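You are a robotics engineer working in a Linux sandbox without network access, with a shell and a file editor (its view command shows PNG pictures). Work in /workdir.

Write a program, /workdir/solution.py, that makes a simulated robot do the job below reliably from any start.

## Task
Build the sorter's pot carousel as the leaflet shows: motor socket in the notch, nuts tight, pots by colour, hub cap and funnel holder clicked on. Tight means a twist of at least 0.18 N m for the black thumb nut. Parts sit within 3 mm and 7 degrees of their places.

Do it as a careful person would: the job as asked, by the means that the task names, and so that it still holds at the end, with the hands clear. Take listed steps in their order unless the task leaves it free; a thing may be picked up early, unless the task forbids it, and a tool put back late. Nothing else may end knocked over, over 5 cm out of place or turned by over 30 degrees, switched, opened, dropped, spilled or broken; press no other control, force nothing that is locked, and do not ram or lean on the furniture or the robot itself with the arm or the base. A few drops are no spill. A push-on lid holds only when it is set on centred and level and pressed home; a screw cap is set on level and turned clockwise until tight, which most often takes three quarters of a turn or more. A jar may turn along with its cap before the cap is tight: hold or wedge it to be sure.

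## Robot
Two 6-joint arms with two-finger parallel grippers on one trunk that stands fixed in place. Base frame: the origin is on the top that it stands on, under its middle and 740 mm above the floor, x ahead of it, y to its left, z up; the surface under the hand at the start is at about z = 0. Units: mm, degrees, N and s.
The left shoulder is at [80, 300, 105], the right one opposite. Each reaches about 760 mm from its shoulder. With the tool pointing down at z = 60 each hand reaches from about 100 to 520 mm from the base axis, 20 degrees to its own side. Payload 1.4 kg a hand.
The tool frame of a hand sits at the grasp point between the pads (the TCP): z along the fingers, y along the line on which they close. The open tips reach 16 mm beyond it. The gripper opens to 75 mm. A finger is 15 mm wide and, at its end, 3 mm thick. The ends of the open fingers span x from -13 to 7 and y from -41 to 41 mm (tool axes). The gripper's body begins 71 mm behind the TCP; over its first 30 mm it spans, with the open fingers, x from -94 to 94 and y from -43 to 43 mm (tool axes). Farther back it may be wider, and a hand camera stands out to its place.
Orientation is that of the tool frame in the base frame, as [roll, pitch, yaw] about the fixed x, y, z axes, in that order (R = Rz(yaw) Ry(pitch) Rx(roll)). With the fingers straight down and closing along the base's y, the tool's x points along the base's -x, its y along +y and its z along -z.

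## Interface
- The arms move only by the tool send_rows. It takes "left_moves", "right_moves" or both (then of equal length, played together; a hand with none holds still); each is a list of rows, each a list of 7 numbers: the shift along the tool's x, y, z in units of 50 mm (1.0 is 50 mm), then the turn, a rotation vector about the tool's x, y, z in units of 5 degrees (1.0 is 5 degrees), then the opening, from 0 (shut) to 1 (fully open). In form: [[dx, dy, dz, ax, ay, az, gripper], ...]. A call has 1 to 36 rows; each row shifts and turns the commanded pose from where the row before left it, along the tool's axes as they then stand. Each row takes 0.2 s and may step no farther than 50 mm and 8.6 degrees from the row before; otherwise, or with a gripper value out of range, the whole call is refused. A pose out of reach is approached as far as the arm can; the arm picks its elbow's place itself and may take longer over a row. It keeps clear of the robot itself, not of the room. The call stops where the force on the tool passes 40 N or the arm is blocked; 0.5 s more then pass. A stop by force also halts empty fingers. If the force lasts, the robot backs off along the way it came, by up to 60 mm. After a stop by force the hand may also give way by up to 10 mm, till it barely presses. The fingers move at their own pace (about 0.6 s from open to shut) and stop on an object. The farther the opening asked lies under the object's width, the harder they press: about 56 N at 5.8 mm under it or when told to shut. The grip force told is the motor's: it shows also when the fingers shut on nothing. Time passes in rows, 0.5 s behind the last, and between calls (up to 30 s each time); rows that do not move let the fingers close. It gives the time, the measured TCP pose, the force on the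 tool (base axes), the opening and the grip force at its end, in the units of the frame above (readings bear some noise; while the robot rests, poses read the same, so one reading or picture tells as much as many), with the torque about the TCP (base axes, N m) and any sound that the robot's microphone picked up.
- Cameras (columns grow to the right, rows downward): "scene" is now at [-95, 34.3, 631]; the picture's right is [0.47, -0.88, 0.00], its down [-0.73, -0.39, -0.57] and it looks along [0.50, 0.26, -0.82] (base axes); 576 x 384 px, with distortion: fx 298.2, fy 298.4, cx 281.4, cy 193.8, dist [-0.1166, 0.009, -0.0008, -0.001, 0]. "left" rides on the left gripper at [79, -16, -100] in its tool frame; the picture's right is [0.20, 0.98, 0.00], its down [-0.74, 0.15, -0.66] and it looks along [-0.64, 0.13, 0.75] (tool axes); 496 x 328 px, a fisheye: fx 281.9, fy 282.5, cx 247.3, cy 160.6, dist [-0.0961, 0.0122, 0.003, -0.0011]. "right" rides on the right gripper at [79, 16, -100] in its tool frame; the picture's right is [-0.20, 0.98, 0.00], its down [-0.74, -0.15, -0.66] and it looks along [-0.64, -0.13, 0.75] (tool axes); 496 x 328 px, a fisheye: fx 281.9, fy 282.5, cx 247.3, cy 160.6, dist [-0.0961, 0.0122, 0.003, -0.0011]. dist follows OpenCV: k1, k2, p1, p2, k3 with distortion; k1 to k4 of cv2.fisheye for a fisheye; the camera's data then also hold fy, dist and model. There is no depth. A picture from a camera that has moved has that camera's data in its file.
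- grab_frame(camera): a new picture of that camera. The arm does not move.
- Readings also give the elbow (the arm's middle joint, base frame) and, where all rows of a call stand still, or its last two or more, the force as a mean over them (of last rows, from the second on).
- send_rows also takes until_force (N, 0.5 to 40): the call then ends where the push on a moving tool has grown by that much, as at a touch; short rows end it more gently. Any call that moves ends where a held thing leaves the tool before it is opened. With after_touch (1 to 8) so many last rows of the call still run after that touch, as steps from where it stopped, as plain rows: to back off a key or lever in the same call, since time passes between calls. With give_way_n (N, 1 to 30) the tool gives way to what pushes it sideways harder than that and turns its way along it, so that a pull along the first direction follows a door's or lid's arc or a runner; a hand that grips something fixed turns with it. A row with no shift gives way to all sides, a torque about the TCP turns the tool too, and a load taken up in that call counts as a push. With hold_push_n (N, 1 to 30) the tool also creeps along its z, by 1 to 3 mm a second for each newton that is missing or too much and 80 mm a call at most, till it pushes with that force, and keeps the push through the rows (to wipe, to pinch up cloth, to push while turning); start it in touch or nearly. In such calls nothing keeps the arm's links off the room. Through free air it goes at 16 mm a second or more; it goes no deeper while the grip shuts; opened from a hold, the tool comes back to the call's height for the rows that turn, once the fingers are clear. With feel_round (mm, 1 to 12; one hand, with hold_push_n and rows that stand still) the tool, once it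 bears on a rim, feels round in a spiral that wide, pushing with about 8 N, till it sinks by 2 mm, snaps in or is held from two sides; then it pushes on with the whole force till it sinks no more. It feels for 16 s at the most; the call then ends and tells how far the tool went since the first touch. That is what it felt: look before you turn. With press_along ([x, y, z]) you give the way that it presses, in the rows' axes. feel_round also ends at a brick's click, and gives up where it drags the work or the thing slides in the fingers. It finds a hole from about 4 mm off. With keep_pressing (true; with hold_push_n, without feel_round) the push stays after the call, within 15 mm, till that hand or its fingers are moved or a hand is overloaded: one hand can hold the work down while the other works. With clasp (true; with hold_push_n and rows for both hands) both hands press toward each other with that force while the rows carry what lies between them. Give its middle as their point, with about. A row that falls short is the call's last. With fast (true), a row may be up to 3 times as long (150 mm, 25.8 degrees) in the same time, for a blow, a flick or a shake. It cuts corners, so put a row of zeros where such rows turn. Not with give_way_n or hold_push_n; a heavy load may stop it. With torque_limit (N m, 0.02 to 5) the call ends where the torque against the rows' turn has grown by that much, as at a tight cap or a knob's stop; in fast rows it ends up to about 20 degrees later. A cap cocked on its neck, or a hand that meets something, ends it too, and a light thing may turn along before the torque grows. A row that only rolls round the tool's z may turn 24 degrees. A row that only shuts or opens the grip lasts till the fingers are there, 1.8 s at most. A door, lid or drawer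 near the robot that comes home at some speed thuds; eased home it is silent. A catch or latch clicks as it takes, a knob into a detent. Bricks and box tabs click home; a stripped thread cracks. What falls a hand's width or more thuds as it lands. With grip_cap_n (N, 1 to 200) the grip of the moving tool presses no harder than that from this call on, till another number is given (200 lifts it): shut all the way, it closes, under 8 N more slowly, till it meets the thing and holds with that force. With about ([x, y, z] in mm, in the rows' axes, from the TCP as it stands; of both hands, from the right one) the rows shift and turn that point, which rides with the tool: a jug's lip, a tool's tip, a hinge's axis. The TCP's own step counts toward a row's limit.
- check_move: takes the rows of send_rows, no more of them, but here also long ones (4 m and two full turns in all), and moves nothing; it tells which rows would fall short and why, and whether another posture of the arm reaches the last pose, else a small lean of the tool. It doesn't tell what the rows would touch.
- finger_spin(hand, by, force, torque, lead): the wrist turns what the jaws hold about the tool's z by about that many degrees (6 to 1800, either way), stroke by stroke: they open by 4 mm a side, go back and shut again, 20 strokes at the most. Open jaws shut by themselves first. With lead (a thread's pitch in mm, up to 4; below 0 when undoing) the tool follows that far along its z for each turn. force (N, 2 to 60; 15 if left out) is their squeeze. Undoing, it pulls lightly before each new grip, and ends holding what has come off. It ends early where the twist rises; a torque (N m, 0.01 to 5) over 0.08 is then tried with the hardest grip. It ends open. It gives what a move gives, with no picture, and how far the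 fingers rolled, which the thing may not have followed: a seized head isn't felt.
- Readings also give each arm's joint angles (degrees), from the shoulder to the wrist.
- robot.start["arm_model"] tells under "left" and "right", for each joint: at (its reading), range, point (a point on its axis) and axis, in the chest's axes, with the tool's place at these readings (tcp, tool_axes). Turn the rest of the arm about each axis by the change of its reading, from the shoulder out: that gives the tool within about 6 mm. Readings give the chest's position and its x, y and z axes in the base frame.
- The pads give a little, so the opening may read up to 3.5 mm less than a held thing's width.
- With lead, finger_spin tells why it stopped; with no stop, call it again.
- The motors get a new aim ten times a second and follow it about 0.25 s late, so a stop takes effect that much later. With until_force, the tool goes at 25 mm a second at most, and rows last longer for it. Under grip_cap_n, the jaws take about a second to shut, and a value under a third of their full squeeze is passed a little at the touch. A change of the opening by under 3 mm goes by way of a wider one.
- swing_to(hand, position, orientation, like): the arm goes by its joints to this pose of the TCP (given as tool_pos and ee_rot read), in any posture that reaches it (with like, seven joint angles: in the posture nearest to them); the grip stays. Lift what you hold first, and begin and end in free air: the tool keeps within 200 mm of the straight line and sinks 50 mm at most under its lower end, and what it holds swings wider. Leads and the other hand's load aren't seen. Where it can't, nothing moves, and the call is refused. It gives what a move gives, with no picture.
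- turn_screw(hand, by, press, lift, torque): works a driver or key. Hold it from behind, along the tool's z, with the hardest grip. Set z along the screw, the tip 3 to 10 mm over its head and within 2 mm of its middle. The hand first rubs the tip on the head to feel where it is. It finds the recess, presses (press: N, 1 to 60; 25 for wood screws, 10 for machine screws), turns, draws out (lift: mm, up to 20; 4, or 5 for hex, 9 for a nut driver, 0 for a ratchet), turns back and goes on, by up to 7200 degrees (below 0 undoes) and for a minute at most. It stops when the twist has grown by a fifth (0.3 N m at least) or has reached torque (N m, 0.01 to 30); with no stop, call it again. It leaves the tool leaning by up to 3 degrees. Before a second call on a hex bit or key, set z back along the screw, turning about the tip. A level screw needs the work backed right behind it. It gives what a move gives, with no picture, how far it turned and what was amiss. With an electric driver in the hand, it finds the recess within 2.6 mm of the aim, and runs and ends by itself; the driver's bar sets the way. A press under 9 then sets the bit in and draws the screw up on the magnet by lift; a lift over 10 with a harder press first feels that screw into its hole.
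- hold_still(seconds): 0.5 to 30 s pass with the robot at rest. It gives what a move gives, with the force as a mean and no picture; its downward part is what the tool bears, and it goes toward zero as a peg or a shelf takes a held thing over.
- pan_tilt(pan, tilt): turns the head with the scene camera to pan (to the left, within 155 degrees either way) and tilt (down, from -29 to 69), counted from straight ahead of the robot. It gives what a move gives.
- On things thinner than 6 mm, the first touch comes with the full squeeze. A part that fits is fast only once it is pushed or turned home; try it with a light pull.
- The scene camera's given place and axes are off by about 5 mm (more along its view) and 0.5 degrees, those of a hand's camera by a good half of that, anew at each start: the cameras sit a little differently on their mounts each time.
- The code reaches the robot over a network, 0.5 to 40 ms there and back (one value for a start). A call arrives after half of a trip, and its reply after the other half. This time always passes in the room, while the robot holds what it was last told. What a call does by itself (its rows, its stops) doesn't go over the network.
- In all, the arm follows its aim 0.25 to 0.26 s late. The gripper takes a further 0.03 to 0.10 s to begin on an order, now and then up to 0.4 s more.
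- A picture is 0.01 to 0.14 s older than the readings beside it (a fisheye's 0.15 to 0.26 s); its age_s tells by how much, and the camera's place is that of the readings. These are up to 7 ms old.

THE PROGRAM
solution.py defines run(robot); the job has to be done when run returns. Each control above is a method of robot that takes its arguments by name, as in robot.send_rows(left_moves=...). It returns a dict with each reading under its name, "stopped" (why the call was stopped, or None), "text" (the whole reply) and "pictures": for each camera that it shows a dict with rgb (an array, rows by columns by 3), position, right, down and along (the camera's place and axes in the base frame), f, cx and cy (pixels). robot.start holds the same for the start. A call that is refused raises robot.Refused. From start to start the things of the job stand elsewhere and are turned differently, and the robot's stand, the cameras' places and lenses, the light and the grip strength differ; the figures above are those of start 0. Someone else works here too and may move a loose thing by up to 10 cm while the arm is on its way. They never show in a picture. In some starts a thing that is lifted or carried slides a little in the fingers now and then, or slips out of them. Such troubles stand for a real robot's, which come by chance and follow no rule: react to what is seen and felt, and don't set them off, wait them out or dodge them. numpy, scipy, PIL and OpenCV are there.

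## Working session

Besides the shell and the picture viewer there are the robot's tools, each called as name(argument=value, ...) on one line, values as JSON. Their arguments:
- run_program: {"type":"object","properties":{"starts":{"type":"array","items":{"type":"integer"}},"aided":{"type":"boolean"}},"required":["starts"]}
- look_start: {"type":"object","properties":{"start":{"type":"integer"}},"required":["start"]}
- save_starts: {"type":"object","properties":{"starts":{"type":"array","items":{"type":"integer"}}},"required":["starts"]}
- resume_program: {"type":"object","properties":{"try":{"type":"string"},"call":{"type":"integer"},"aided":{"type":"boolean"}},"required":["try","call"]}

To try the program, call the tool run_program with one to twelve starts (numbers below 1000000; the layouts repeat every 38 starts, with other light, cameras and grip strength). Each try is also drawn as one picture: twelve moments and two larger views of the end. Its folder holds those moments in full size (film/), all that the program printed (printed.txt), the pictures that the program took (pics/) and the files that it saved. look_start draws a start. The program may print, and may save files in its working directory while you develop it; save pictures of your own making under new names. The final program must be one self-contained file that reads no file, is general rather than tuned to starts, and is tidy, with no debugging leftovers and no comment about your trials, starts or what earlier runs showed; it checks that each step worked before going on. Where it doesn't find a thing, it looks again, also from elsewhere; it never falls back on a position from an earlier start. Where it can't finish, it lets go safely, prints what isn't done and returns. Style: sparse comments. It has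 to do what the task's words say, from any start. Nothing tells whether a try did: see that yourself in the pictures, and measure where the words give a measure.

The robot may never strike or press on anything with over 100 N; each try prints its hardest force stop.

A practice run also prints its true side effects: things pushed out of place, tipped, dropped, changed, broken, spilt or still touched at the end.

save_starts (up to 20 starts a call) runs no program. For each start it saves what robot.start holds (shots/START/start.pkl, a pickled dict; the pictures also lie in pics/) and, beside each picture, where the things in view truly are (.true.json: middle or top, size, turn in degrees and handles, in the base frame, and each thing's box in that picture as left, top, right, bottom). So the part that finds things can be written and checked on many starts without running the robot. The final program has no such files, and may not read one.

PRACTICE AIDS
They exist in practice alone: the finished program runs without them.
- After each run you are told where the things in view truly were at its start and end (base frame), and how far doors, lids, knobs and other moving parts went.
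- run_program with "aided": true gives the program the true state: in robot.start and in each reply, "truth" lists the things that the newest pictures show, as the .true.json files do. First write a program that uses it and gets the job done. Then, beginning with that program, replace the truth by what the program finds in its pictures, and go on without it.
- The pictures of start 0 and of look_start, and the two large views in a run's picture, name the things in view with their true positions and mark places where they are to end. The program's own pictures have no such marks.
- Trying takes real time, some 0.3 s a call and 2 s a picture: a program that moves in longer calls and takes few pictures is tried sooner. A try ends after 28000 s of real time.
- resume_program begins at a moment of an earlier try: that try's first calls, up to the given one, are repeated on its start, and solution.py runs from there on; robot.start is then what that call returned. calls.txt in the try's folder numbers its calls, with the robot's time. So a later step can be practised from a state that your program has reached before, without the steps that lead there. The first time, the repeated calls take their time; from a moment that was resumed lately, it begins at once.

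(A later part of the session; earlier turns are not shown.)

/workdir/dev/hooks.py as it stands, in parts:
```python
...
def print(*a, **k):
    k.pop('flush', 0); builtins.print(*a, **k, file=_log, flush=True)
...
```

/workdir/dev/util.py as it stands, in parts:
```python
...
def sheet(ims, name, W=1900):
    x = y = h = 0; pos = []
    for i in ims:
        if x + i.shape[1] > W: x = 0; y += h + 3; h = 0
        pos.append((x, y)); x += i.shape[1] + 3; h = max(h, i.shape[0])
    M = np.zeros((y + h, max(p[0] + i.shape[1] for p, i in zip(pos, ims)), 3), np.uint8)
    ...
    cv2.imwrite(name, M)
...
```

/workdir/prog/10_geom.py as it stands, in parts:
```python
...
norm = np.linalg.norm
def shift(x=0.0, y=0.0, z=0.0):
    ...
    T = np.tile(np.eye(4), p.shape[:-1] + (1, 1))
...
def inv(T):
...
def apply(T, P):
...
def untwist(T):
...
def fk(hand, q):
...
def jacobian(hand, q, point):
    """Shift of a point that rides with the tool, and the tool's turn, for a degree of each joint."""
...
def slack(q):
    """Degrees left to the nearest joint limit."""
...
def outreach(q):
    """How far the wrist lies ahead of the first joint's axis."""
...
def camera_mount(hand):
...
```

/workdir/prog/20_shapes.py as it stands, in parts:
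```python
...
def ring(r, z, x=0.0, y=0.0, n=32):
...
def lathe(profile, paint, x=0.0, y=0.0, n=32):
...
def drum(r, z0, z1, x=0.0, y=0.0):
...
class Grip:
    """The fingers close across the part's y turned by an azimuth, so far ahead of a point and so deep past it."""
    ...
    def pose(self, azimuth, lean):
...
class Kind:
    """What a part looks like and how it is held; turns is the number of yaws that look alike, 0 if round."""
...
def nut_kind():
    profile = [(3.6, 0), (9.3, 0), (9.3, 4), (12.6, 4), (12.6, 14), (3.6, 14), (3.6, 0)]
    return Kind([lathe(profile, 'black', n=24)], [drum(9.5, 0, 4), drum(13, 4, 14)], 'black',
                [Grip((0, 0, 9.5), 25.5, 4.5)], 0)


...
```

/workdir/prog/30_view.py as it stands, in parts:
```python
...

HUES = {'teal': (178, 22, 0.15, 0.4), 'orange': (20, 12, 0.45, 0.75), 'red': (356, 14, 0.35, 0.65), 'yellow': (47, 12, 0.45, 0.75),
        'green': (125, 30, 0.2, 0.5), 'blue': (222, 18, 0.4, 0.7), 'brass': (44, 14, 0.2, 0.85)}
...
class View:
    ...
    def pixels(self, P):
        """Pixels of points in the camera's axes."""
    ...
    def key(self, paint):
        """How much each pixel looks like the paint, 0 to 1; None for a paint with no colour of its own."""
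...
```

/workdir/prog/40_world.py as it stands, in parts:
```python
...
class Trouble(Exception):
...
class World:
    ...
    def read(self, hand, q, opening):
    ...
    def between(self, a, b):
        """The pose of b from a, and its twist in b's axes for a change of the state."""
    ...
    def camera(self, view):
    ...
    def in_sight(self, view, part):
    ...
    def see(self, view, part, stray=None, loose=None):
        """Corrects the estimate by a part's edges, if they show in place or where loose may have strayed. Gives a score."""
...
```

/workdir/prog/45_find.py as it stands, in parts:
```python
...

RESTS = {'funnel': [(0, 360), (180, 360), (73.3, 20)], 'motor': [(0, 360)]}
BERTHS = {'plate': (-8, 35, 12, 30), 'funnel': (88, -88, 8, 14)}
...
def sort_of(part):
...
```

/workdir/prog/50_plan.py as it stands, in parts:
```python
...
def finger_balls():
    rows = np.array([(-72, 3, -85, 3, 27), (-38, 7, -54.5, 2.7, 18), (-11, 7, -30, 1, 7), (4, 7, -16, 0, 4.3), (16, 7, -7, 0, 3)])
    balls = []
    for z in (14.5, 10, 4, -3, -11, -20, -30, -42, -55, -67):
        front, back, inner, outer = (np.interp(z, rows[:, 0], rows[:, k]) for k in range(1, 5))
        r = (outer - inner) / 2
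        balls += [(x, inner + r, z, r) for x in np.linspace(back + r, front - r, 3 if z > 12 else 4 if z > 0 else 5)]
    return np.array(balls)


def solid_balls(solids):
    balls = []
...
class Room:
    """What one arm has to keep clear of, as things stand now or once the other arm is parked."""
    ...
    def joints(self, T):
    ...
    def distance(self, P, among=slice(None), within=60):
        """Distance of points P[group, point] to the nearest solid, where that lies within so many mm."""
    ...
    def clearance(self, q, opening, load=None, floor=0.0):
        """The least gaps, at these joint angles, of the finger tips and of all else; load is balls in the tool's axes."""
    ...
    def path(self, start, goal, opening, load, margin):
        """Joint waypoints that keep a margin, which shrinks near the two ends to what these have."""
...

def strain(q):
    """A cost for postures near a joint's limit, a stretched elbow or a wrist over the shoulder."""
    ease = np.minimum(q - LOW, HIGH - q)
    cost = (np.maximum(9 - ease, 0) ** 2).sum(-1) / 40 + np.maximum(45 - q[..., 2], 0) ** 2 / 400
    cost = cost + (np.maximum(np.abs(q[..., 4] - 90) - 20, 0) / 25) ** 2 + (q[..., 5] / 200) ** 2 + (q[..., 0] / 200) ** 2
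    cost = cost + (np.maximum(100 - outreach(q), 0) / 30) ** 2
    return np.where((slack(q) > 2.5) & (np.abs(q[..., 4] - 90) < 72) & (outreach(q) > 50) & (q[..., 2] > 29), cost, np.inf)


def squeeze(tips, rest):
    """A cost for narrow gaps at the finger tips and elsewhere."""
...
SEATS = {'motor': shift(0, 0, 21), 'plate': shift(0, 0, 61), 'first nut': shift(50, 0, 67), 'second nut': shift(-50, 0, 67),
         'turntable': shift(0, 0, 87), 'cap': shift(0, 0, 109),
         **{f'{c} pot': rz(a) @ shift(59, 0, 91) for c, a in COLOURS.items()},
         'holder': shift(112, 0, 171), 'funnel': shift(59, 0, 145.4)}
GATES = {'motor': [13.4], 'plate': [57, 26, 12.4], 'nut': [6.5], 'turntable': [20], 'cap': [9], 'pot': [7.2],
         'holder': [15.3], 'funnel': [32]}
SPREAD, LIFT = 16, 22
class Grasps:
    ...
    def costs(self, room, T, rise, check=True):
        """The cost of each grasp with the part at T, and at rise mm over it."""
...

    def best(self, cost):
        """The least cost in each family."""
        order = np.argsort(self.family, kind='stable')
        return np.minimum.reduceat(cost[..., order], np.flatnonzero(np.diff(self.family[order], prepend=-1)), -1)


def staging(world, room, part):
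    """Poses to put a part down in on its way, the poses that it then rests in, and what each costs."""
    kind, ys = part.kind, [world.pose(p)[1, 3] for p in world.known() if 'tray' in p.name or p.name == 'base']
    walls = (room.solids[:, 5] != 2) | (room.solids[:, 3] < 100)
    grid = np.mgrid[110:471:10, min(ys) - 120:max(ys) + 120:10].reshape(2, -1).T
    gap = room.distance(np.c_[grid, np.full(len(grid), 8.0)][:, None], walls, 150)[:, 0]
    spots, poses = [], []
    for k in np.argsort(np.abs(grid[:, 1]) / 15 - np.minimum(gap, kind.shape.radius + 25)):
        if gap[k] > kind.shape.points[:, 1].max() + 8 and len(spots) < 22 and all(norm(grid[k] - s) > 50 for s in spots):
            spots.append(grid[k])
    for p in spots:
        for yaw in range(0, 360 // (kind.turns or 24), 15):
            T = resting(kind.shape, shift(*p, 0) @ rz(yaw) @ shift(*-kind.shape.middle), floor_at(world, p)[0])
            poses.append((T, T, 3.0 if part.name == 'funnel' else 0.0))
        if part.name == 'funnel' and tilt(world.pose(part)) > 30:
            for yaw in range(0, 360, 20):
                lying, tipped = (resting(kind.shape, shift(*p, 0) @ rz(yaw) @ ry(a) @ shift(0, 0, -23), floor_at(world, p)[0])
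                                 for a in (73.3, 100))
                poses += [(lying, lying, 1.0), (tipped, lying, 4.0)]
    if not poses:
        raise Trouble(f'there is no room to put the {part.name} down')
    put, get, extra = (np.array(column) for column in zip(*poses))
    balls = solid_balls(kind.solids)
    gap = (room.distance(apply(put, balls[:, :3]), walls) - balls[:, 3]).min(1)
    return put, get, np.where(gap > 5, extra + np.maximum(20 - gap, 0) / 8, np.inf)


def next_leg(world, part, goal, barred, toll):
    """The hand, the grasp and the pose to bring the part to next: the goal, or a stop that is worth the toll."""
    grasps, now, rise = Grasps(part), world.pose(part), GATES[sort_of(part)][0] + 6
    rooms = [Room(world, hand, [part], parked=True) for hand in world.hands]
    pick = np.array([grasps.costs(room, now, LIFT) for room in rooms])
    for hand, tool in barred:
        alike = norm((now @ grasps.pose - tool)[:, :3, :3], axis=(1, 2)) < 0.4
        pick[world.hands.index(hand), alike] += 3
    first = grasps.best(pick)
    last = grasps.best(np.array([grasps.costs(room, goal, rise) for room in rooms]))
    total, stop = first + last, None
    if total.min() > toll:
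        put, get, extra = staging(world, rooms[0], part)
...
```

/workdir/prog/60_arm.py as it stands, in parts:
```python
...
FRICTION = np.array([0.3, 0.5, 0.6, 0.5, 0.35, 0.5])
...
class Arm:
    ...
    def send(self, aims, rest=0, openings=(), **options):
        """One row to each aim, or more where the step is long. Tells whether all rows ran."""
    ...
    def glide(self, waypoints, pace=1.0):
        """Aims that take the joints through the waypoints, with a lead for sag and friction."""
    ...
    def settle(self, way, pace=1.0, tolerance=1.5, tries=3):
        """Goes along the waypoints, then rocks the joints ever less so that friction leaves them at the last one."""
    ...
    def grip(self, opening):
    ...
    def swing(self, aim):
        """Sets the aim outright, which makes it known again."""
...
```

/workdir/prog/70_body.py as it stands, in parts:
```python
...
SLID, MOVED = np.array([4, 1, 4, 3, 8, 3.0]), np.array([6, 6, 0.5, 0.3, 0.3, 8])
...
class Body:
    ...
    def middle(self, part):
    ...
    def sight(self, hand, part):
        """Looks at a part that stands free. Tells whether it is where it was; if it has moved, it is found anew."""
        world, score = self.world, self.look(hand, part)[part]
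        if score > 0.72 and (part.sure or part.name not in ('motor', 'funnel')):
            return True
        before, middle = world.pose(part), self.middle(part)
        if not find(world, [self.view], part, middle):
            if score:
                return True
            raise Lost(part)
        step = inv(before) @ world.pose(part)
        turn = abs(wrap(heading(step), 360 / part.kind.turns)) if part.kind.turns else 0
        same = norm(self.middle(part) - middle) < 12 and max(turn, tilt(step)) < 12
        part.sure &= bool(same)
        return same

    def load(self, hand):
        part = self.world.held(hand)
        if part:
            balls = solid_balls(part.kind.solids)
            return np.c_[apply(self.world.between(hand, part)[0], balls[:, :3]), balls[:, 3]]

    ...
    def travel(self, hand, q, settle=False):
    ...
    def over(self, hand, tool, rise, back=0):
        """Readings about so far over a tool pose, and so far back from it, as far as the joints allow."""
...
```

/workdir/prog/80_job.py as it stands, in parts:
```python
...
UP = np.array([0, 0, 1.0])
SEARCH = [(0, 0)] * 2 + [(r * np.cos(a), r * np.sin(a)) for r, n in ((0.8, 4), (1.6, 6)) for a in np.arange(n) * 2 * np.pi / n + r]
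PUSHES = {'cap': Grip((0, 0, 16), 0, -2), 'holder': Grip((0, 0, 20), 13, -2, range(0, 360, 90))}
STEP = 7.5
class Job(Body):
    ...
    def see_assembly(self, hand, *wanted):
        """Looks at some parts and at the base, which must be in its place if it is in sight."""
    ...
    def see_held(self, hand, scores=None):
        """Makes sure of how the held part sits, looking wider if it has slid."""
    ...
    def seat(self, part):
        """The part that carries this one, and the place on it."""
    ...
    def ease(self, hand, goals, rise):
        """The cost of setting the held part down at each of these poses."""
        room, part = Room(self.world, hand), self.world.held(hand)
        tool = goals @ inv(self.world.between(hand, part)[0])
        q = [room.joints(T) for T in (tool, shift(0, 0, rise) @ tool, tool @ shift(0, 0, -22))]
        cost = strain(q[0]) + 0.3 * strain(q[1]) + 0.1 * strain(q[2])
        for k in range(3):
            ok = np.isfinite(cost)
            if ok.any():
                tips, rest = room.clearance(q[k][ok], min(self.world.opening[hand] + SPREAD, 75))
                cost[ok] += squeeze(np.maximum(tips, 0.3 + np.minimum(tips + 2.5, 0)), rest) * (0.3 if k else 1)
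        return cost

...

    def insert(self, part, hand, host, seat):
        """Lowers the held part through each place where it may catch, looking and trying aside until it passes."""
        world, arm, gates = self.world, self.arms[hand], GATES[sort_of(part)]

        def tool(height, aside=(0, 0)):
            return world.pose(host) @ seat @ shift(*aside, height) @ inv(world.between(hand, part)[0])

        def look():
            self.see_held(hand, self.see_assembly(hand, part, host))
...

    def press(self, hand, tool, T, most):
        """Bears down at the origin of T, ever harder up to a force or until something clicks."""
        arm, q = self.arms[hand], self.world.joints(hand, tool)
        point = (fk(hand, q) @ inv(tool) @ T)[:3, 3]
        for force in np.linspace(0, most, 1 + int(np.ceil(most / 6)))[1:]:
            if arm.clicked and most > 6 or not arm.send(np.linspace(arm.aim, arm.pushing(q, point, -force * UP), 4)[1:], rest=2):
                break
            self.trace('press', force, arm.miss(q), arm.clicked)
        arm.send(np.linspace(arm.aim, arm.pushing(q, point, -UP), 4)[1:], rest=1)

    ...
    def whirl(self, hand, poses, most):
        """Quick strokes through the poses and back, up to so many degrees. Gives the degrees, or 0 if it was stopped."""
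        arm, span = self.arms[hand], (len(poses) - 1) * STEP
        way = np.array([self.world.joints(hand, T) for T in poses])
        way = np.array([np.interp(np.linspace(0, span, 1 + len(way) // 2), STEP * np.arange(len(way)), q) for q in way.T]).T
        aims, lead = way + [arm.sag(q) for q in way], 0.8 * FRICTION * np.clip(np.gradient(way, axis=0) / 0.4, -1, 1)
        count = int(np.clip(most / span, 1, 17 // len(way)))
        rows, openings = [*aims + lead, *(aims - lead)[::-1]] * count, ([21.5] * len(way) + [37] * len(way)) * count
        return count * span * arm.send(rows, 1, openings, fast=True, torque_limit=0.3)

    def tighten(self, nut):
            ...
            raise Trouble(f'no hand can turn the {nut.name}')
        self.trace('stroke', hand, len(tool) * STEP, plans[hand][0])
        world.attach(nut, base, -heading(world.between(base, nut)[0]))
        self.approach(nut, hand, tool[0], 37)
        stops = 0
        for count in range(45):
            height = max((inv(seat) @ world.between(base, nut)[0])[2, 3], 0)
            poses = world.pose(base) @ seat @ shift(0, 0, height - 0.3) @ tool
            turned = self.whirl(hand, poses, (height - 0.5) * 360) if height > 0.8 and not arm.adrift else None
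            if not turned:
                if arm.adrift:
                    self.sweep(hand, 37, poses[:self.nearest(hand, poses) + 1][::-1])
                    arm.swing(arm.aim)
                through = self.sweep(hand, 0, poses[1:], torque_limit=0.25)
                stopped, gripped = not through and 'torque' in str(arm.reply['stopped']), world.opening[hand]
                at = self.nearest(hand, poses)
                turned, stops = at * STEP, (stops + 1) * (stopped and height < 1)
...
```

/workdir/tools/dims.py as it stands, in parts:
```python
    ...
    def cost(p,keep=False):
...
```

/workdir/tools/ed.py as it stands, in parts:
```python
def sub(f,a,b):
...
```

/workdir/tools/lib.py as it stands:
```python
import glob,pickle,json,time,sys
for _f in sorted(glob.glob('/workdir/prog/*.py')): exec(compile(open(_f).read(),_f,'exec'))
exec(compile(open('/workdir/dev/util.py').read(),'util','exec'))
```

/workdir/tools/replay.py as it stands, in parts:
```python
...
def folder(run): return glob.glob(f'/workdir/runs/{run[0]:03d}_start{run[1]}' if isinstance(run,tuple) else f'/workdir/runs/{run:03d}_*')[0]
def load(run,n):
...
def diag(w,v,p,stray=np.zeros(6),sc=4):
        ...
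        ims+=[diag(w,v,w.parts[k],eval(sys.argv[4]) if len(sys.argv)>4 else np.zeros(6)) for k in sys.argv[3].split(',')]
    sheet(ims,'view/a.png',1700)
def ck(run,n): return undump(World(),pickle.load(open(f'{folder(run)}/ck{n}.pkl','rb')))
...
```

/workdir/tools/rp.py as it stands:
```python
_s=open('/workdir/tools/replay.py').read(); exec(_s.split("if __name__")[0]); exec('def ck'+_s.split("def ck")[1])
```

```bash
cd /workdir; export OMP_NUM_THREADS=1 OPENBLAS_NUM_THREADS=1; cat > /tmp/a.py <<'E'
import os,re
exec(open('/workdir/tools/rp.py').read())
np.set_printoptions(precision=1,suppress=True)
for r,n in (((26,52),636),((26,52),654),((26,45),1113),((26,45),1132)):
    w,v,d=load(r,n); h=w.parts['holder']; goal=w.pose(w.parts['base'])@SEATS['holder']; room=Room(w,'left')
    tool=goal@inv(w.between('left',h)[0]); print(n,untwist(w.between('left',h)[0]))
    for T in (tool,shift(0,0,21.3)@tool,tool@shift(0,0,-22)):
        q=room.joints(T); print('   ',q,outreach(q).round(),strain(q).round(1),np.round(room.clearance(q,37),1).ravel() if np.isfinite(q).all() else '')
ims=[]
for n in (444,446,461,464,471):
    w,v,d=load((26,54),n); p=w.parts['red pot']; i=diag(w,v,p,np.array([2,2,.5,.3,.3,1])); ims.append(cv2.resize(i,None,fx=400/max(i.shape),fy=400/max(i.shape)))
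    if n in(446,464):
        uv=v.pixels(apply(w.between(w.camera(v),p)[0],p.kind.shape.middle)).astype(int);h=80
        ims.append(cv2.resize(cv2.copyMakeBorder((v.key('red')*255).astype(np.uint8),h,h,h,h,0)[uv[1]:uv[1]+2*h,uv[0]:uv[0]+2*h],(400,400))[...,None].repeat(3,2))
w,v,d=load((26,45),1099);i=diag(w,v,w.parts['holder'],np.array([2,2,2,2,2,2.]));ims.append(cv2.resize(i,None,fx=400/max(i.shape),fy=400/max(i.shape)))
sheet(ims,'view/a.png',1700)
E
python3 /tmp/a.py | cut -c1-260
```

```text
636 [   4.    -0.1   23.3 -178.9    0.2   19. ]
    [ 34.3 -15.5 100.3  80.8  95.6  25.2] 207.0 0.1 [12.2 15.7]
    [ 34.2 -13.8  93.9  85.5  95.6  25.2] 207.0 inf [18. 32.]
    [ 34.8 -14.6  94.4  85.8  95.7  25.7] 202.0 inf [18.2 32.5]
654 [  4.3   0.   21.5 179.   -0.3 -19.1]
    [ 34.2 -15.6 100.8  80.3  95.5  25. ] 207.0 0.1 [11.3 14.9]
    [ 34.1 -14.   94.4  85.   95.5  24.9] 207.0 0.9 [16.8 30.5]
    [ 34.7 -14.8  95.   85.3  95.6  25.5] 202.0 1.0 [17.  30.9]
1113 [   5.9   -0.    25.1  117.7 -117.5  -18.7]
    [ 44.3  10.2  76.   78.1 102.3  39.6] 327.0 0.1 [12.5 16.6]
    [ 44.2  12.1  68.5  83.7 102.2  39.5] 327.0 0.6 [19.3 33.4]
    [ 45.1  11.   70.   83.5 102.4  40.4] 323.0 0.6 [19.4 34. ]
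1132 [   6.2    0.1   25.5  117.3 -117.4  -18.6]
    [ 44.1   9.9  76.2  77.8 102.1  39.3] 326.0 0.1 [12.4 16.8]
    [ 44.1  11.8  68.7  83.4 102.1  39.2] 326.0 0.6 [19.6 33.8]
    [ 44.9  10.7  70.3  83.2 102.2  40.1] 322.0 0.5 [19.7 34.3]
red pot score 0.58 surprise 3.1 n 287 [-2.3 -1.7 -0.5 -1.1  0.6  0.2] {'red/red': (162, 0.41), 'none/red': (70, 0.62), 'red/plain': (35, 0.96)}
red pot score 0.36 surprise 0.6 n 324 [-0.7 -4.7  1.1  0.4 -1.2 -3.9] {'red/red': (165, 0.5), 'none/red': (140, 0.22), 'red/plain': (21, 0.95)}
red pot score 0.46 surprise 0.1 n 396 [ 1.1 -1.   0.7  0.3  0.3  2.3] {'red/red': (192, 0.25), 'none/red': (109, 0.34), 'red/plain': (93, 0.73)}
red pot score 0.48 surprise 0.3 n 446 [-1.2 -0.2  0.6  1.3  0.3  4.1] {'red/red': (216, 0.34), 'none/red': (122, 0.36), 'red/plain': (108, 0.71)}
red pot score 0.69 surprise 0.5 n 417 [ 0.3  0.1 -0.1 -0.2 -0.3  0.5] {'red/red': (217, 0.41), 'none/red': (44, 0.89), 'red/dark': (30, 0.43), 'red/plain': (128, 0.82)}
holder score 0.87 surprise 21.4 n 334 [-0.3  0.2 11.2  1.  -1.1 -0.5] {'none/teal': (51, 1.0), 'teal/orange': (7, 1.0), 'none/none': (1, 0.0), 'teal/teal': (142, 0.57), 'teal/plain': (123, 0.91), 'teal/red': (12, 1.0)}
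```

View /workdir/view/a.png

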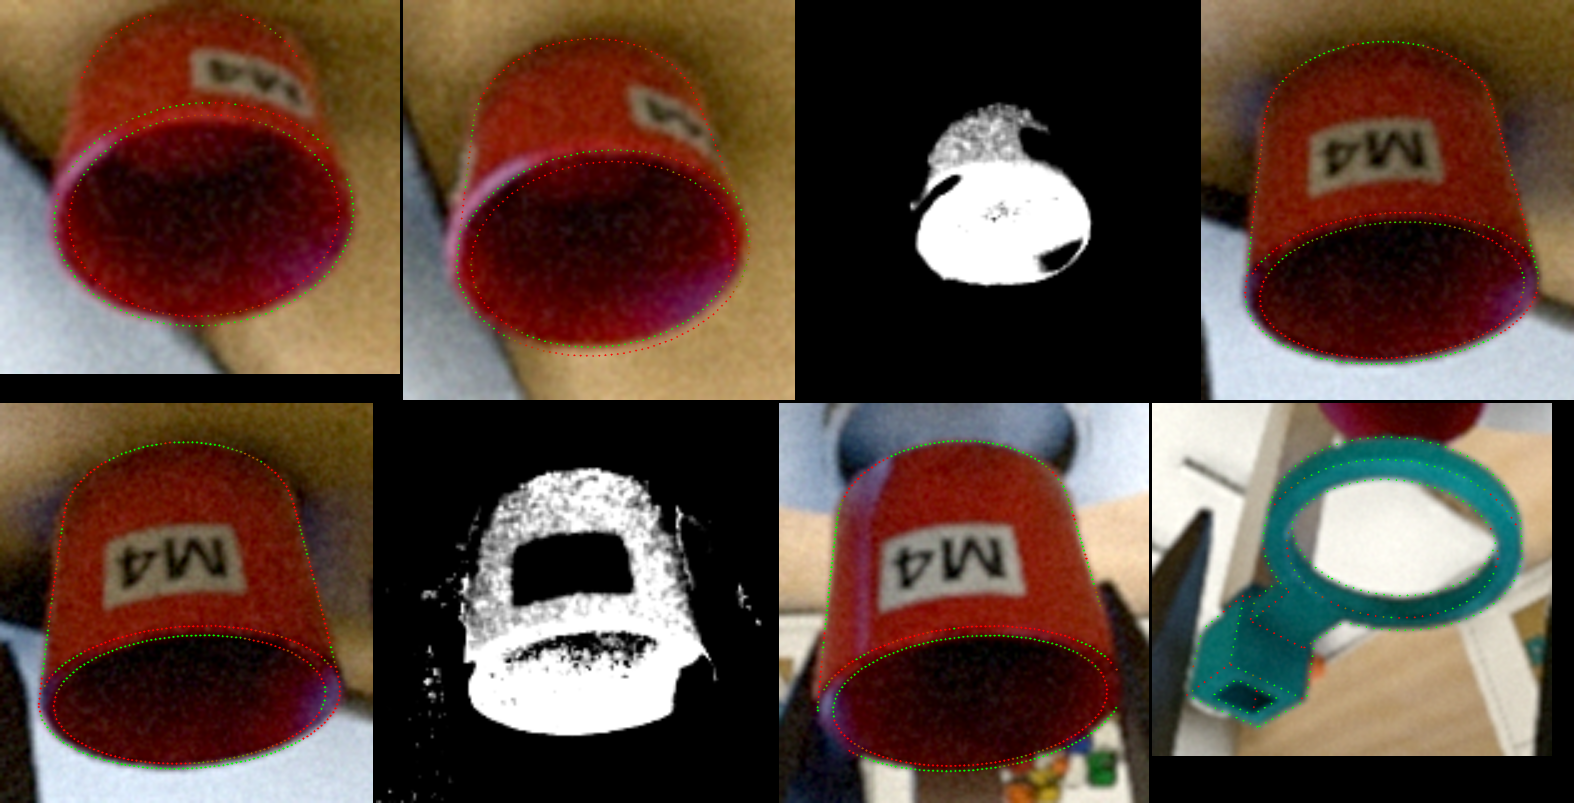

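```bash
cd /workdir; export OMP_NUM_THREADS=1 OPENBLAS_NUM_THREADS=1; cat tools/fake.py; cat tools/fakeall; cat > /tmp/a.py <<'E'
import os,re
exec(open('/workdir/tools/rp.py').read())
np.set_printoptions(precision=1,suppress=True)
w,v,d=load((26,45),1113); h=w.parts['holder']
print(w.see(v,h,SLID,h)); goal=w.pose(w.parts['base'])@SEATS['holder']; room=Room(w,'left')
tool=goal@inv(w.between('left',h)[0]); print(untwist(w.between('left',h)[0]))
for T in (tool,shift(0,0,21.3)@tool,tool@shift(0,0,-22)):
    q=room.joints(T); print('   ',q,outreach(q).round(),strain(q).round(1),np.round(room.clearance(q,37),1).ravel() if np.isfinite(q).all() else '')
E
python3 /tmp/a.py
```

```text
"""kinematic stand-in: python3 tools/fake.py 0-37 [seed] [v]"""
exec(open('/workdir/tools/lib.py').read())
import traceback
_s = open('/workdir/prog/10_geom.py').read(); exec(_s[_s.index('def ik('):_s.index('def slack')].replace('def ik', 'def ik2').replace('0.985', '0.9995'))
class Fake:
    class Refused(Exception): pass
    def __init__(s, n):
        s.start = pickle.load(open(f'/workdir/shots/{n % 38}/start.pkl', 'rb')); s.t = s.n = 0; s.notes = []
        s.q = {h: np.delete(s.start[h + '_joint angles'], 2) for h in SIDE}; s.cmd = {h: fk(h, s.q[h]) for h in SIDE}; s.open = dict.fromkeys(SIDE, 75.)
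    def reply(s, stopped=None, text=''):
        s.n += 1; r = dict(stopped=stopped, text=text)
        for h in SIDE: r.update({h + '_joint angles': np.insert(s.q[h], 2, 0), h + '_tool_pos': fk(h, s.q[h])[:3, 3], h + '_opening': s.open[h], h + '_ft_torque': 0})
        return r
    def width(s, h):
        w = s.job.world; T = w.pose(h)
        if w.held(h): return w.opening[h]
        best = [(norm(apply(inv(T) @ w.pose(p), g.point)[:2] * (.4, 1)) + max(abs(apply(inv(T) @ w.pose(p), g.point)[2] - 16 + g.depth) - 2, 0), g.width) for p in w.known() for g in p.kind.grips]
        d, width = min(best); return width - .8 if d < 15 else 0
    def send_rows(s, left_moves=None, right_moves=None, fast=False, torque_limit=None):
        h, rows = ('left', left_moves) if left_moves else ('right', right_moves); k = 3 if fast else 1; job = s.job; qs = []
        assert 1 <= len(rows) <= 36
        if any(norm(r[:3]) > k or norm(r[3:6]) * 5 > 8.6 * k for r in rows): s.notes.append('REFUSED'); raise s.Refused('step')
        s.t += .5 + .2 * len(rows)
        for r in rows:
            T = s.cmd[h] @ twist(np.multiply(r[:6], (50, 50, 50, 5, 5, 5))); q = ik2(h, T)
            if slack(q) < 0: s.notes.append(f'short {q.round()} {traceback.extract_stack()[-3].name}'); return s.reply(text='short')
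            s.cmd[h] = T; s.open[h] = r[6] * 75 if r[6] > .33 or r[6] * 75 > s.open[h] else max(r[6] * 75, s.width(h))
            s.q[h] = q - job.arms[h].sag(q); qs.append(s.q[h])
        caller = [f.name for f in traceback.extract_stack()]
        if 'travel' in caller or 'back_off' in caller:
            tips, rest = Room(job.world, h).clearance(np.array(qs), s.open[h], job.load(h) if 'travel' in caller else None)
            if rest.min() < -1.5 or tips.min() < -4: s.notes.append(f'graze {tips.min():.0f} {rest.min():.0f} row {np.argmin(np.minimum(tips, rest))}/{len(qs)} {job.now} {"<".join(c for c in caller[-3:-7:-1])}')
        if torque_limit and not fast and untwist(job.world.between(job.world.parts['base'], job.world.parts[job.now])[0])[2] < 67.05: return s.reply('torque')
        return s.reply()
    def swing_to(s, hand, position, like, orientation):
        q = np.delete(like, 2); s.cmd[hand] = fk(hand, q); s.q[hand] = q - s.job.arms[hand].sag(q); s.t += .8; return s.reply()
def fake_look(job, hand, *wanted):
    job.view = type('V', (), dict(camera=hand))(); w = job.world; f = w.parts['funnel']
    if f.parent is None and 85 < tilt(w.pose(f)) < 125:
        T = w.pose(f); c = apply(T, np.array([0, 0, 23.])); yaw = np.degrees(np.arctan2(T[1, 2], T[0, 2]))
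        w.put(f, resting(f.kind.shape, shift(*c) @ rz(yaw) @ ry(73.3) @ shift(0, 0, -23), floor_at(w, c)[0]), np.ones(6))
    return {p: .9 for p in w.known()}
def fake_survey(job):
    for name, T in job.truth.items(): job.world.put(job.world.parts[name], T, np.ones(6) * .01)
    w, rng = job.world, np.random.default_rng(1)
    for p in w.parts.values():
        while p.T is None:
            at = np.r_[rng.uniform(110, 330), w.pose(w.parts['plate'])[1, 3] + (rng.uniform(350, 600) if 'pot' in p.name or p.name == 'cap' else rng.uniform(-120, 80)), 14]
            if Room(w, 'left').distance(at[None, None], (Room(w, 'left').solids[:, 5] > 2.1))[0, 0] > 42 and floor_at(w, at)[1] > 28: w.put(p, shift(*at[:2], floor_at(w, at)[0]), np.ones(6) * .01)
    job.park(*SIDE)
    if 'left' in job.world.hands: job.travel('left', INWARD); job.park('left')
_release = Job.release
def release(job, part, hand, host, seat):
    w = job.world; w.put(part, inv(w.pose(hand)) @ w.pose(host) @ seat, np.ones(6) * .01, hand); _release(job, part, hand, host, seat)
Job.release = release
_press = Job.press
def fake_press(job, hand, *a): _press(job, hand, *a); job.arms[hand].clicked = True
def label_votes(world, view, motor):
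    eye = world.pose(world.cameras[view.camera])[:3, 3]; sides = -(world.pose(motor) @ rz(np.arange(4) * 90))[:, :3, 1]
    return ramp(unit(eye - world.pose(motor)[:3, 3] - (0, 0, 20)) @ sides.T, .15, .33) * (4, -4, -4, -4)
def find(*a, **k): return True
def tr(job, *a):
    if VERB: print('  ', *a)
    if a[0] == 'leg': job.robot.notes.append(a[1].replace(' ', '')[:3] + ':' + a[2][0].upper() + '+' * a[3]) if a[3] or a[2] != 'left' else None
    if a[0] == 'stroke': job.robot.notes.append(f'{a[1][0]}{a[2]:.0f}')
    if a[0] == 'TROUBLE': job.robot.notes.append(f'!{a[1]} [{">".join(f.name for f in traceback.extract_tb(a[1].__traceback__)[1:])}]')
Body.look, Body.survey, Body.trace, Job.press = fake_look, fake_survey, tr, fake_press
Body.mark = lambda job, name: setattr(job, 'now', name)
Body.snagged = lambda job, *a: False
def make(n, seed=0):
    rng = np.random.default_rng(n * 100 + seed); r = Fake(n); job = r.job = Job(r); job.now = 'start'; job.truth = all_truth(n)
    for h, k in job.world.arm.items():
        job.world.x[k:k + 6] = rng.normal(0, OFFSETS) * (seed > 0); job.world.x[job.world.feet[h].at][:3] += rng.normal(0, (7, 6, 2)) * (seed > 0)
    job.world.P *= 1e-6
    return job
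_path = Room.path
def path(room, start, goal, opening, load, margin):
    t = time.process_time(); r = _path(room, start, goal, opening, load, margin); g = room.clearance(np.array([start, goal]), opening, load)
    if r is None and margin < 10 or time.process_time() - t > 2.5: print('   PATH', room.hand, r and len(r), round(time.process_time() - t, 1), start.round(), goal.round(), room.tool(start)[:3, 3].round(), room.tool(goal)[:3, 3].round(), np.round(g).T.ravel(), load is not None)
    return r
Room.path = path
VERB = len(sys.argv) > 3
if __name__ == '__main__' and len(sys.argv) > 1:
    for n in ([k for a in sys.argv[1].split(',') for k in range(int(a.split('-')[0]), int(a.split('-')[-1]) + 1)]):
        job = make(n, int(sys.argv[2]) if len(sys.argv) > 2 else 0); t = time.process_time()
        try: job.build()
        except Exception as e: job.robot.notes.append('CRASH ' + traceback.format_exc()[-400:])
        notes = [x for k, x in enumerate(job.robot.notes) if x not in job.robot.notes[:k] or len(x) < 9]
        print(n, len(job.done), f'{job.robot.t:.0f}s cpu {time.process_time() - t:.0f}', '; '.join(notes), flush=True)
#!/bin/bash
cd /workdir; export OMP_NUM_THREADS=1 OPENBLAS_NUM_THREADS=1
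(timeout 560 python3 tools/fake.py 0-18 $1 > /tmp/f1.txt 2>&1 &  timeout 560 python3 tools/fake.py 19-37 $1 > /tmp/f2.txt 2>&1; wait)
cat /tmp/f1.txt /tmp/f2.txt | sed -E 's/(mot|pla|fir|sec|cap|blu|gre|yel|red|hol|fun|tur):R(;|$) ?//g' | grep -E "${2:-.}" | cut -c1-260
0.938605390814632
[   6.4   -0.4   24.5  118.9 -118.2  -20.6]
    [ 44.9  12.   73.8  80.1 103.6  40.4] 333.0 0.1 [12.3 16.3]
    [ 44.8  13.9  66.2  85.8 103.6  40.4] 333.0 inf [18.6 32.7]
    [ 45.7  12.9  67.5  85.7 103.7  41.3] 328.0 inf [19.  33.5]
```

```bash
cd /workdir; export OMP_NUM_THREADS=1 OPENBLAS_NUM_THREADS=1; sed -n '/CK 48 /,/CK 107/p' runs/026_start62/log.txt | cut -c1-230 | head -24; cat > /tmp/a.py <<'E'
import os,re
exec(open('/workdir/tools/rp.py').read())
np.set_printoptions(precision=1,suppress=True)
for n in range(60,80):
    if os.path.exists(f'{folder((26,62))}/v{n}.pkl'):
        w,v,d=load((26,62),n); print(n,v.camera,w.q['left'],w.q['right'],w.pose('right')[:3,3],np.round(Room(w,'right').clearance(w.q['right'],50)).ravel())
E
python3 /tmp/a.py; grep -h whirled runs/026_start66/log.txt | sed -n '1,30p' | cut -c1-150
```

```text
CK 48 plate  t=120 cpu=45 real=247
[48] leg plate right True
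  look 52 r PLATE 0.87, holder 0.96, funnel 0.78, firstn 0.88
  look 54 r PLATE 0.90, holder 0.97, firstn 0.71
  look 58 r PLATE 0.91, holder 0.97, firstn 0.79
[62] gripped 41.0 42
  look 64 r PLATE 0.90, holder 0.98, firstn 0.86
  look 67 r base 0.88, PLATE 0.89, motor 0.72
  look 72 r base 0.87, PLATE 0.94
[72] leg plate left False
   TEXT 73 send_rows right hand out of reach, approached as far as the arm can: row 11 (row 11: the arm would meet the other arm; short by 12.0 mm and 2.0 degrees)
[73] TROUBLE the right arm was stopped
[73] leg plate left False
  look 78 l base 0.90, PLATE 0.97, motor 0.86, firstn 0.92
  look 80 l base 0.89, PLATE 0.99, firstn 0.82
  look 82 l base 0.88, PLATE 0.99, firstn 0.78
[84] gripped 41.0 42
  look 86 l base 0.88, PLATE 0.98, firstn 0.79
  look 88 l BASE 0.99, PLATE 0.97, yellow 0.90
  look 90 l BASE 0.96, PLATE 0.96, yellow 0.92, bluepo 0.74, cap 1.00
  look 95 l BASE 0.98, PLATE 0.97, yellow 0.90, bluepo 0.69, cap 1.00
[95] gate 57 [0 0] [-1.51  1.24 52.53 -0.19 -0.35 -0.19]
  look 98 l BASE 0.98, PLATE 0.95, motor 0.65, yellow 0.93, bluepo 0.60, cap 1.00
[98] gate 26 [0 0] [-0.72 -0.8  19.66 -0.46 -0.67  0.07]
64 right [-40.1 -25.8  85.6  79.7  90.1   0. ] [ 42.2  25.7  90.6  64.5  92.4 -50.8] [343.7 -96.3  49. ] [28. 39.]
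67 right [-40.  -25.8  85.6  79.6  90.1   0.2] [ 80.9  46.2  54.5  79.3  92.2 -26.8] [149.6 110.3  58.9] [44. 40.]
72 right [-40.  -25.8  85.7  79.6  90.1   0.2] [ 80.4  46.3  60.3  73.9  92.6 -26.9] [153.2 107.6  32.3] [12. 28.]
78 left [ 64.3  -6.2 116.8  64.   88.7 -14. ] [-39.6 -25.1  85.4  79.5  90.7   0.5] [ 223.2 -435.6  304.6] [198.  95.]
[113] whirled 150.0 5.59 5.56 [316.93 277.25 -89.84] [ 0.03 -1.29  0.91 -0.18  0.12  0.46]
[115] whirled 150.0 5.56 5.37 [316.98 276.4  -89.92] [-0.79 -0.02 -0.06  0.04 -0.25  0.09]
[117] whirled 150.0 5.37 5.19 [317.14 276.44 -89.98] [-1.08  0.61  0.91 -0.11  0.1  -0.12]
[119] whirled 150.0 5.19 4.92 [317.06 276.42 -90.02] [-0.49  0.33  0.23 -0.09  0.05 -0.17]
[121] whirled 150.0 4.92 4.68 [317.09 276.38 -89.99] [-0.6   0.47  0.34 -0.21  0.08  0.01]
[123] whirled 150.0 4.68 4.49 [316.99 276.34 -89.97] [-1.51 -0.26  0.93 -0.14  0.17  0.18]
[125] whirled 150.0 4.49 4.21 [317.11 276.37 -89.93] [0.32 0.9  0.53 0.04 0.45 0.36]
[127] whirled 150.0 4.21 4.08 [316.94 276.27 -89.93] [-1.43  1.2   0.58  0.08  0.24  0.19]
[129] whirled 150.0 4.08 3.82 [316.93 276.54 -89.97] [-2.35  0.12  0.29 -0.02  0.27 -0.04]
[131] whirled 150.0 3.82 3.62 [316.77 276.55 -89.92] [-1.93  1.07  0.05 -0.03  0.41  0.1 ]
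[133] whirled 150.0 3.62 3.49 [316.88 276.82 -89.99] [-1.83  0.37 -0.49  0.01  0.38  0.08]
[135] whirled 150.0 3.49 3.25 [317.03 276.64 -89.94] [-1.99  0.35 -1.51  0.08  0.3   0.11]
[137] whirled 150.0 3.25 3.13 [316.97 276.74 -89.93] [-4.35  0.22 -0.71  0.32  0.17  0.28]
[139] whirled 150.0 3.13 2.86 [316.94 276.73 -89.91] [-0.86  1.39 -1.71  0.16  0.38  0.16]
[141] whirled 150.0 2.86 2.71 [316.87 276.94 -89.9 ] [-3.3  -0.01 -0.97  0.1   0.21 -0.15]
[143] whirled 150.0 2.71 2.5 [316.91 276.91 -89.92] [-3.83 -0.04 -1.85  0.22  0.33  0.15]
[145] whirled 150.0 2.5 2.28 [316.9  276.97 -89.93] [-3.03  0.14 -1.54  0.17  0.3   0.07]
[147] whirled 150.0 2.28 2.05 [316.85 277.21 -89.9 ] [-4.74  1.44 -1.8   0.33  0.27  0.07]
[149] whirled 150.0 2.05 1.92 [316.8  277.46 -89.9 ] [-4.52  0.04 -1.61  0.19  0.17  0.12]
[151] whirled 150.0 1.92 1.71 [316.7  277.39 -89.9 ] [-4.97  0.4  -1.5   0.28  0.23 -0.31]
[153] whirled 150.0 1.71 1.52 [316.75 277.64 -89.93] [-3.95  0.33 -1.83  0.28  0.27  0.24]
[155] whirled 150.0 1.52 1.31 [316.69 277.74 -89.89] [-4.49  0.4  -2.17  0.4   0.2   0.04]
[157] whirled 150.0 1.31 1.03 [316.89 277.9  -89.98] [-5.44 -0.02 -1.5   0.46  0.04 -0.08]
[159] whirled 150.0 1.03 0.9 [316.69 277.7  -89.88] [-5.54  0.31 -1.56  0.33  0.2   0.11]
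[161] whirled 120.0 0.9 0.72 [316.83 278.06 -89.88] [-5.24  0.22 -1.84  0.21  0.26  0.14]
[168] whirled 30.0 0.55 0.59 [316.68 278.26 -89.95] [-4.95  1.17 -2.42  0.32  0.22  0.04]
[175] whirled 30.0 0.42 0.4 [316.66 278.41 -89.98] [-4.63  1.79 -2.32  0.26  0.16 -0.02]
[182] whirled 22.5 0.23 0.16 [316.54 278.53 -90.03] [ 2.58  0.42  2.43 -0.35  0.67 -0.43]
[235] whirled 135.0 5.69 5.66 [316.22 277.68 -90.04] [-0.23  1.42 -0.6  -0.1   0.12 -0.03]
[237] whirled 135.0 5.66 5.41 [316.09 277.96 -90.03] [ 0.62  0.72 -1.27  0.09  0.16  0.07]
```

```bash
cd /workdir; export OMP_NUM_THREADS=1 OPENBLAS_NUM_THREADS=1; cp -r prog /tmp/prog_026; python3 - <<'E'
exec(open('tools/ed.py').read())
# shapes
sub('prog/20_shapes.py','''    profile = [(3.6, 0), (9.3, 0), (9.3, 4), (12.6, 4), (12.6, 14), (3.6, 14), (3.6, 0)]
    return Kind([lathe(profile, 'black', n=24)], [drum(9.5, 0, 4), drum(13, 4, 14)], 'black',
                [Grip((0, 0, 9.5), 25.5, 4.5)], 0)''','''    profile = [(3.4, 0), (6.9, 0), (6.9, 4), (12.85, 4), (12.85, 14), (3.4, 14), (3.4, 0)]
    grips = [Grip((0, 0, 9.5), 25.5, 4.5, leans=range(-18, 19, 6)), Grip((0, 0, 9.5), 25.5, 4.5, leans=(-24, 24, 30, 36, 42), cost=2.5)]
    return Kind([lathe(profile, 'black', n=24)], [drum(7, 0, 4), drum(13, 4, 14)], 'black', grips, 0)''')
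sub('prog/30_view.py',"'red': (356, 14, 0.35, 0.65)","'red': (357, 16, 0.35, 0.65)")
sub('prog/45_find.py',"(73.3, 20)]","(73.3, 20), (61.6, 20)]")
# plan
sub('prog/50_plan.py','''    return np.array(balls)


def solid''','''    return np.array(balls + [(-80, 13, -62, 11)])


def solid''')
sub('prog/50_plan.py','''(np.maximum(9 - ease, 0) ** 2).sum(-1) / 40 + np.maximum(45 - q[..., 2], 0) ** 2 / 400''','''(np.maximum(9 - ease, 0) ** 2).sum(-1) / 20 + np.maximum(48 - q[..., 2], 0) ** 2 / 90''')
sub('prog/50_plan.py','''    def best(self, cost):''','''    def hidden(self, room, T):
        """Whether something stands between the camera and the part at T, as the hand closes in on it."""
        eyes = (T @ self.pose @ shift(0, 0, -10) @ camera_mount(room.hand))[:, None, :3, 3]
        points = apply(T, np.array([grip.point for grip in self.grip]))[:, None]
        return room.distance(points + (eyes - points) * np.linspace(0.2, 0.9, 14)[:, None], within=5).min(1) < 3

    def best(self, cost):''')
sub('prog/50_plan.py','''grasps.costs(room, now, LIFT) for room in rooms])''','''grasps.costs(room, now, LIFT) + 4 * grasps.hidden(room, now) for room in rooms])''')
sub('prog/50_plan.py','''            for yaw in range(0, 360, 20):
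                lying''','''            for yaw in range(0, 360, 20):
                lying''')
# body
sub('prog/70_body.py','''            if score:
                return True''','''            if score or not world.in_sight(self.view, part, 25) and self.covered(hand, part):
                return True''')
sub('prog/70_body.py','''    def load(self, hand):''','''    def covered(self, hand, part):
        """Whether something stands between the hand's camera and a part."""
        line = np.linspace(self.middle(part), self.world.pose(self.world.cameras[hand])[:3, 3], 30)[4:]
        return Room(self.world, hand, [part]).distance(line[None]).min() < 3

    def load(self, hand):''')
sub('prog/70_body.py','''            if score or not world.in_sight(self.view, part, 25) and self.covered(hand, part):''','''            if score or self.covered(hand, part):''')
# job
sub('prog/80_job.py','''SEARCH = [(0, 0)] * 2 + [(r * np.cos(a), r * np.sin(a)) for r, n in ((0.8, 4), (1.6, 6)) for a in np.arange(n) * 2 * np.pi / n + r]
''','''SEARCH = [(0, 0)] * 2 + [p[:2] for r, n in ((0.8, 4), (1.6, 6)) for p in ring(r, 0, n=n)]
STUD_SEARCH = [(0, 1.0), (0, -1.0), (1.8, 0), (-1.8, 0)] + [p[:2] for p in ring(2.7, 0, n=8)[[1, 5, 3, 7, 0, 4, 2, 6]]]
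''')
sub('prog/80_job.py','''        cost = strain(q[0]) + 0.3 * strain(q[1]) + 0.1 * strain(q[2])
        for k in range(3):
            ok = np.isfinite(cost)
            if ok.any():
                tips, rest = room.clearance(q[k][ok], min(self.world.opening[hand] + SPREAD, 75))
                cost[ok] += squeeze(np.maximum(tips, 0.3 + np.minimum(tips + 2.5, 0)), rest) * (0.3 if k else 1)''','''        cost = strain(q[0], 1) + 0.3 * strain(q[1], -4) + 0.1 * strain(q[2], -6)
        for k in range(3):
            ok = np.isfinite(cost)
            if ok.any():
                tips, rest = room.clearance(q[k][ok], min(self.world.opening[hand] + SPREAD, 75))
                cost[ok] += squeeze(np.maximum(tips, 0.3 + np.minimum(tips + 2.5, 0)), rest) * (0.3 if k else 1)''')
sub('prog/50_plan.py','''def strain(q):''','''def strain(q, least=2.5):''')
sub('prog/50_plan.py','''    return np.where((slack(q) > 2.5) & (np.abs(q[..., 4] - 90) < 72) & (outreach(q) > 50) & (q[..., 2] > 29), cost, np.inf)''','''    return np.where((slack(q) > least) & (np.abs(q[..., 4] - 90) < 72) & (outreach(q) > 50) & (q[..., 2] > 28 + least), cost, np.inf)''')
between('prog/80_job.py','''    def insert(self''','''    def press(self''','''    def aligned(self, part, hand, host, seat, height, aside=(0, 0)):
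        """The tool pose that has the held part over its seat."""
        return self.world.pose(host) @ seat @ shift(*aside, height) @ inv(self.world.between(hand, part)[0])

    def misfit(self, part, hand, host, seat):
        """Looks how far the held part is from its seat."""
        self.see_held(hand, self.see_assembly(hand, part, host))
        return untwist(inv(seat) @ self.world.between(host, part)[0])

    def dip(self, hand, tool, depth):
        """Comes to rest just over a tool pose, then sinks softly by the shoulder alone, which keeps the aim."""
        arm, q = self.arms[hand], self.world.joints(hand, tool)
        nod = np.eye(6)[1] / jacobian(hand, q, fk(hand, q)[:3, 3])[2, 1]
        if not arm.settle([q + 5 * nod], 0.4, 0.5):
            raise Trouble(f'the {hand} arm was stopped')
        arm.send([arm.aim - k * nod + np.eye(6)[1] * FRICTION for k in np.linspace(3, 5 + depth, 4)], rest=2)

    def insert(self, part, hand, host, seat):
        """Lowers the held part through each place where it may catch, looking and trying aside until it passes."""
        job, gates = (part, hand, host, seat), GATES[sort_of(part)]
        for rise in (40, 8):
            self.travel(hand, self.over(hand, self.aligned(*job, gates[0] + 6), rise), settle=rise < 10)
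            self.misfit(*job)
        if sort_of(part) == 'nut':
            return self.feel_stud(*job)
        for gate in gates:
            depth = 12 if part.name == 'holder' else min(gate - 1, 8)
            for aside in SEARCH:
                self.dip(hand, self.aligned(*job, gate, aside), depth)
                error = self.misfit(*job)
                self.trace('gate', gate, aside, error)
                if error[2] < gate - min(depth / 2, 3.3):
                    break
            else:
                raise Trouble(f'the {part.name} does not go in')
        arm = self.arms[hand]
        arm.send(arm.glide([self.world.joints(hand, self.aligned(*job, 0))], 0.2), rest=1)
        self.press(hand, self.aligned(*job, 0), self.world.pose(host) @ seat, 28 if part.name in PUSHES else 5)

    def feel_stud(self, *job):
        """Sets the held nut on its stud with different aims, until the stud draws it to the same spot twice."""
        landings, gate = [], GATES['nut'][0]
        for aside in np.array(STUD_SEARCH):
            self.dip(job[1], self.aligned(*job, gate, aside), 4)
            error = self.misfit(*job)[:3]
            self.trace('gate', gate, aside, error)
            if norm(error[:2]) < 3.5 and abs(error[2] - gate + 1) < 2:
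                if any(norm(error - spot) < 0.7 and norm(aside - aim) > 1.6 for aim, spot in landings):
                    return
                landings.append((aside, error))
        raise Trouble(f'the {job[0].name} does not go on its stud')

''')
sub('prog/80_job.py','''([21.5] * len(way) + [37] * len(way)) * count
        return count * span * arm.send(rows, 1, openings, fast=True, torque_limit=0.3)''','''[37] + ([21.5] * len(way) + [37] * len(way)) * count
        return count * span * arm.send(rows, 1, openings[:len(rows)], fast=True, torque_limit=0.3)''')
sub('prog/80_job.py','''            turned = self.whirl(''','''            if count % 4 == 3 and not arm.adrift:
                arm.swing(arm.aim)
            turned = self.whirl(''')
E
grep -n "def in_sight" -A3 prog/40_world.py
```

```text
186:    def in_sight(self, view, part):
187-        T = self.between(self.camera(view), part)[0]
188-        return len(view.outline(part.kind.shape, T, self.scene(view, [part]))[0]) > 60
189-
```

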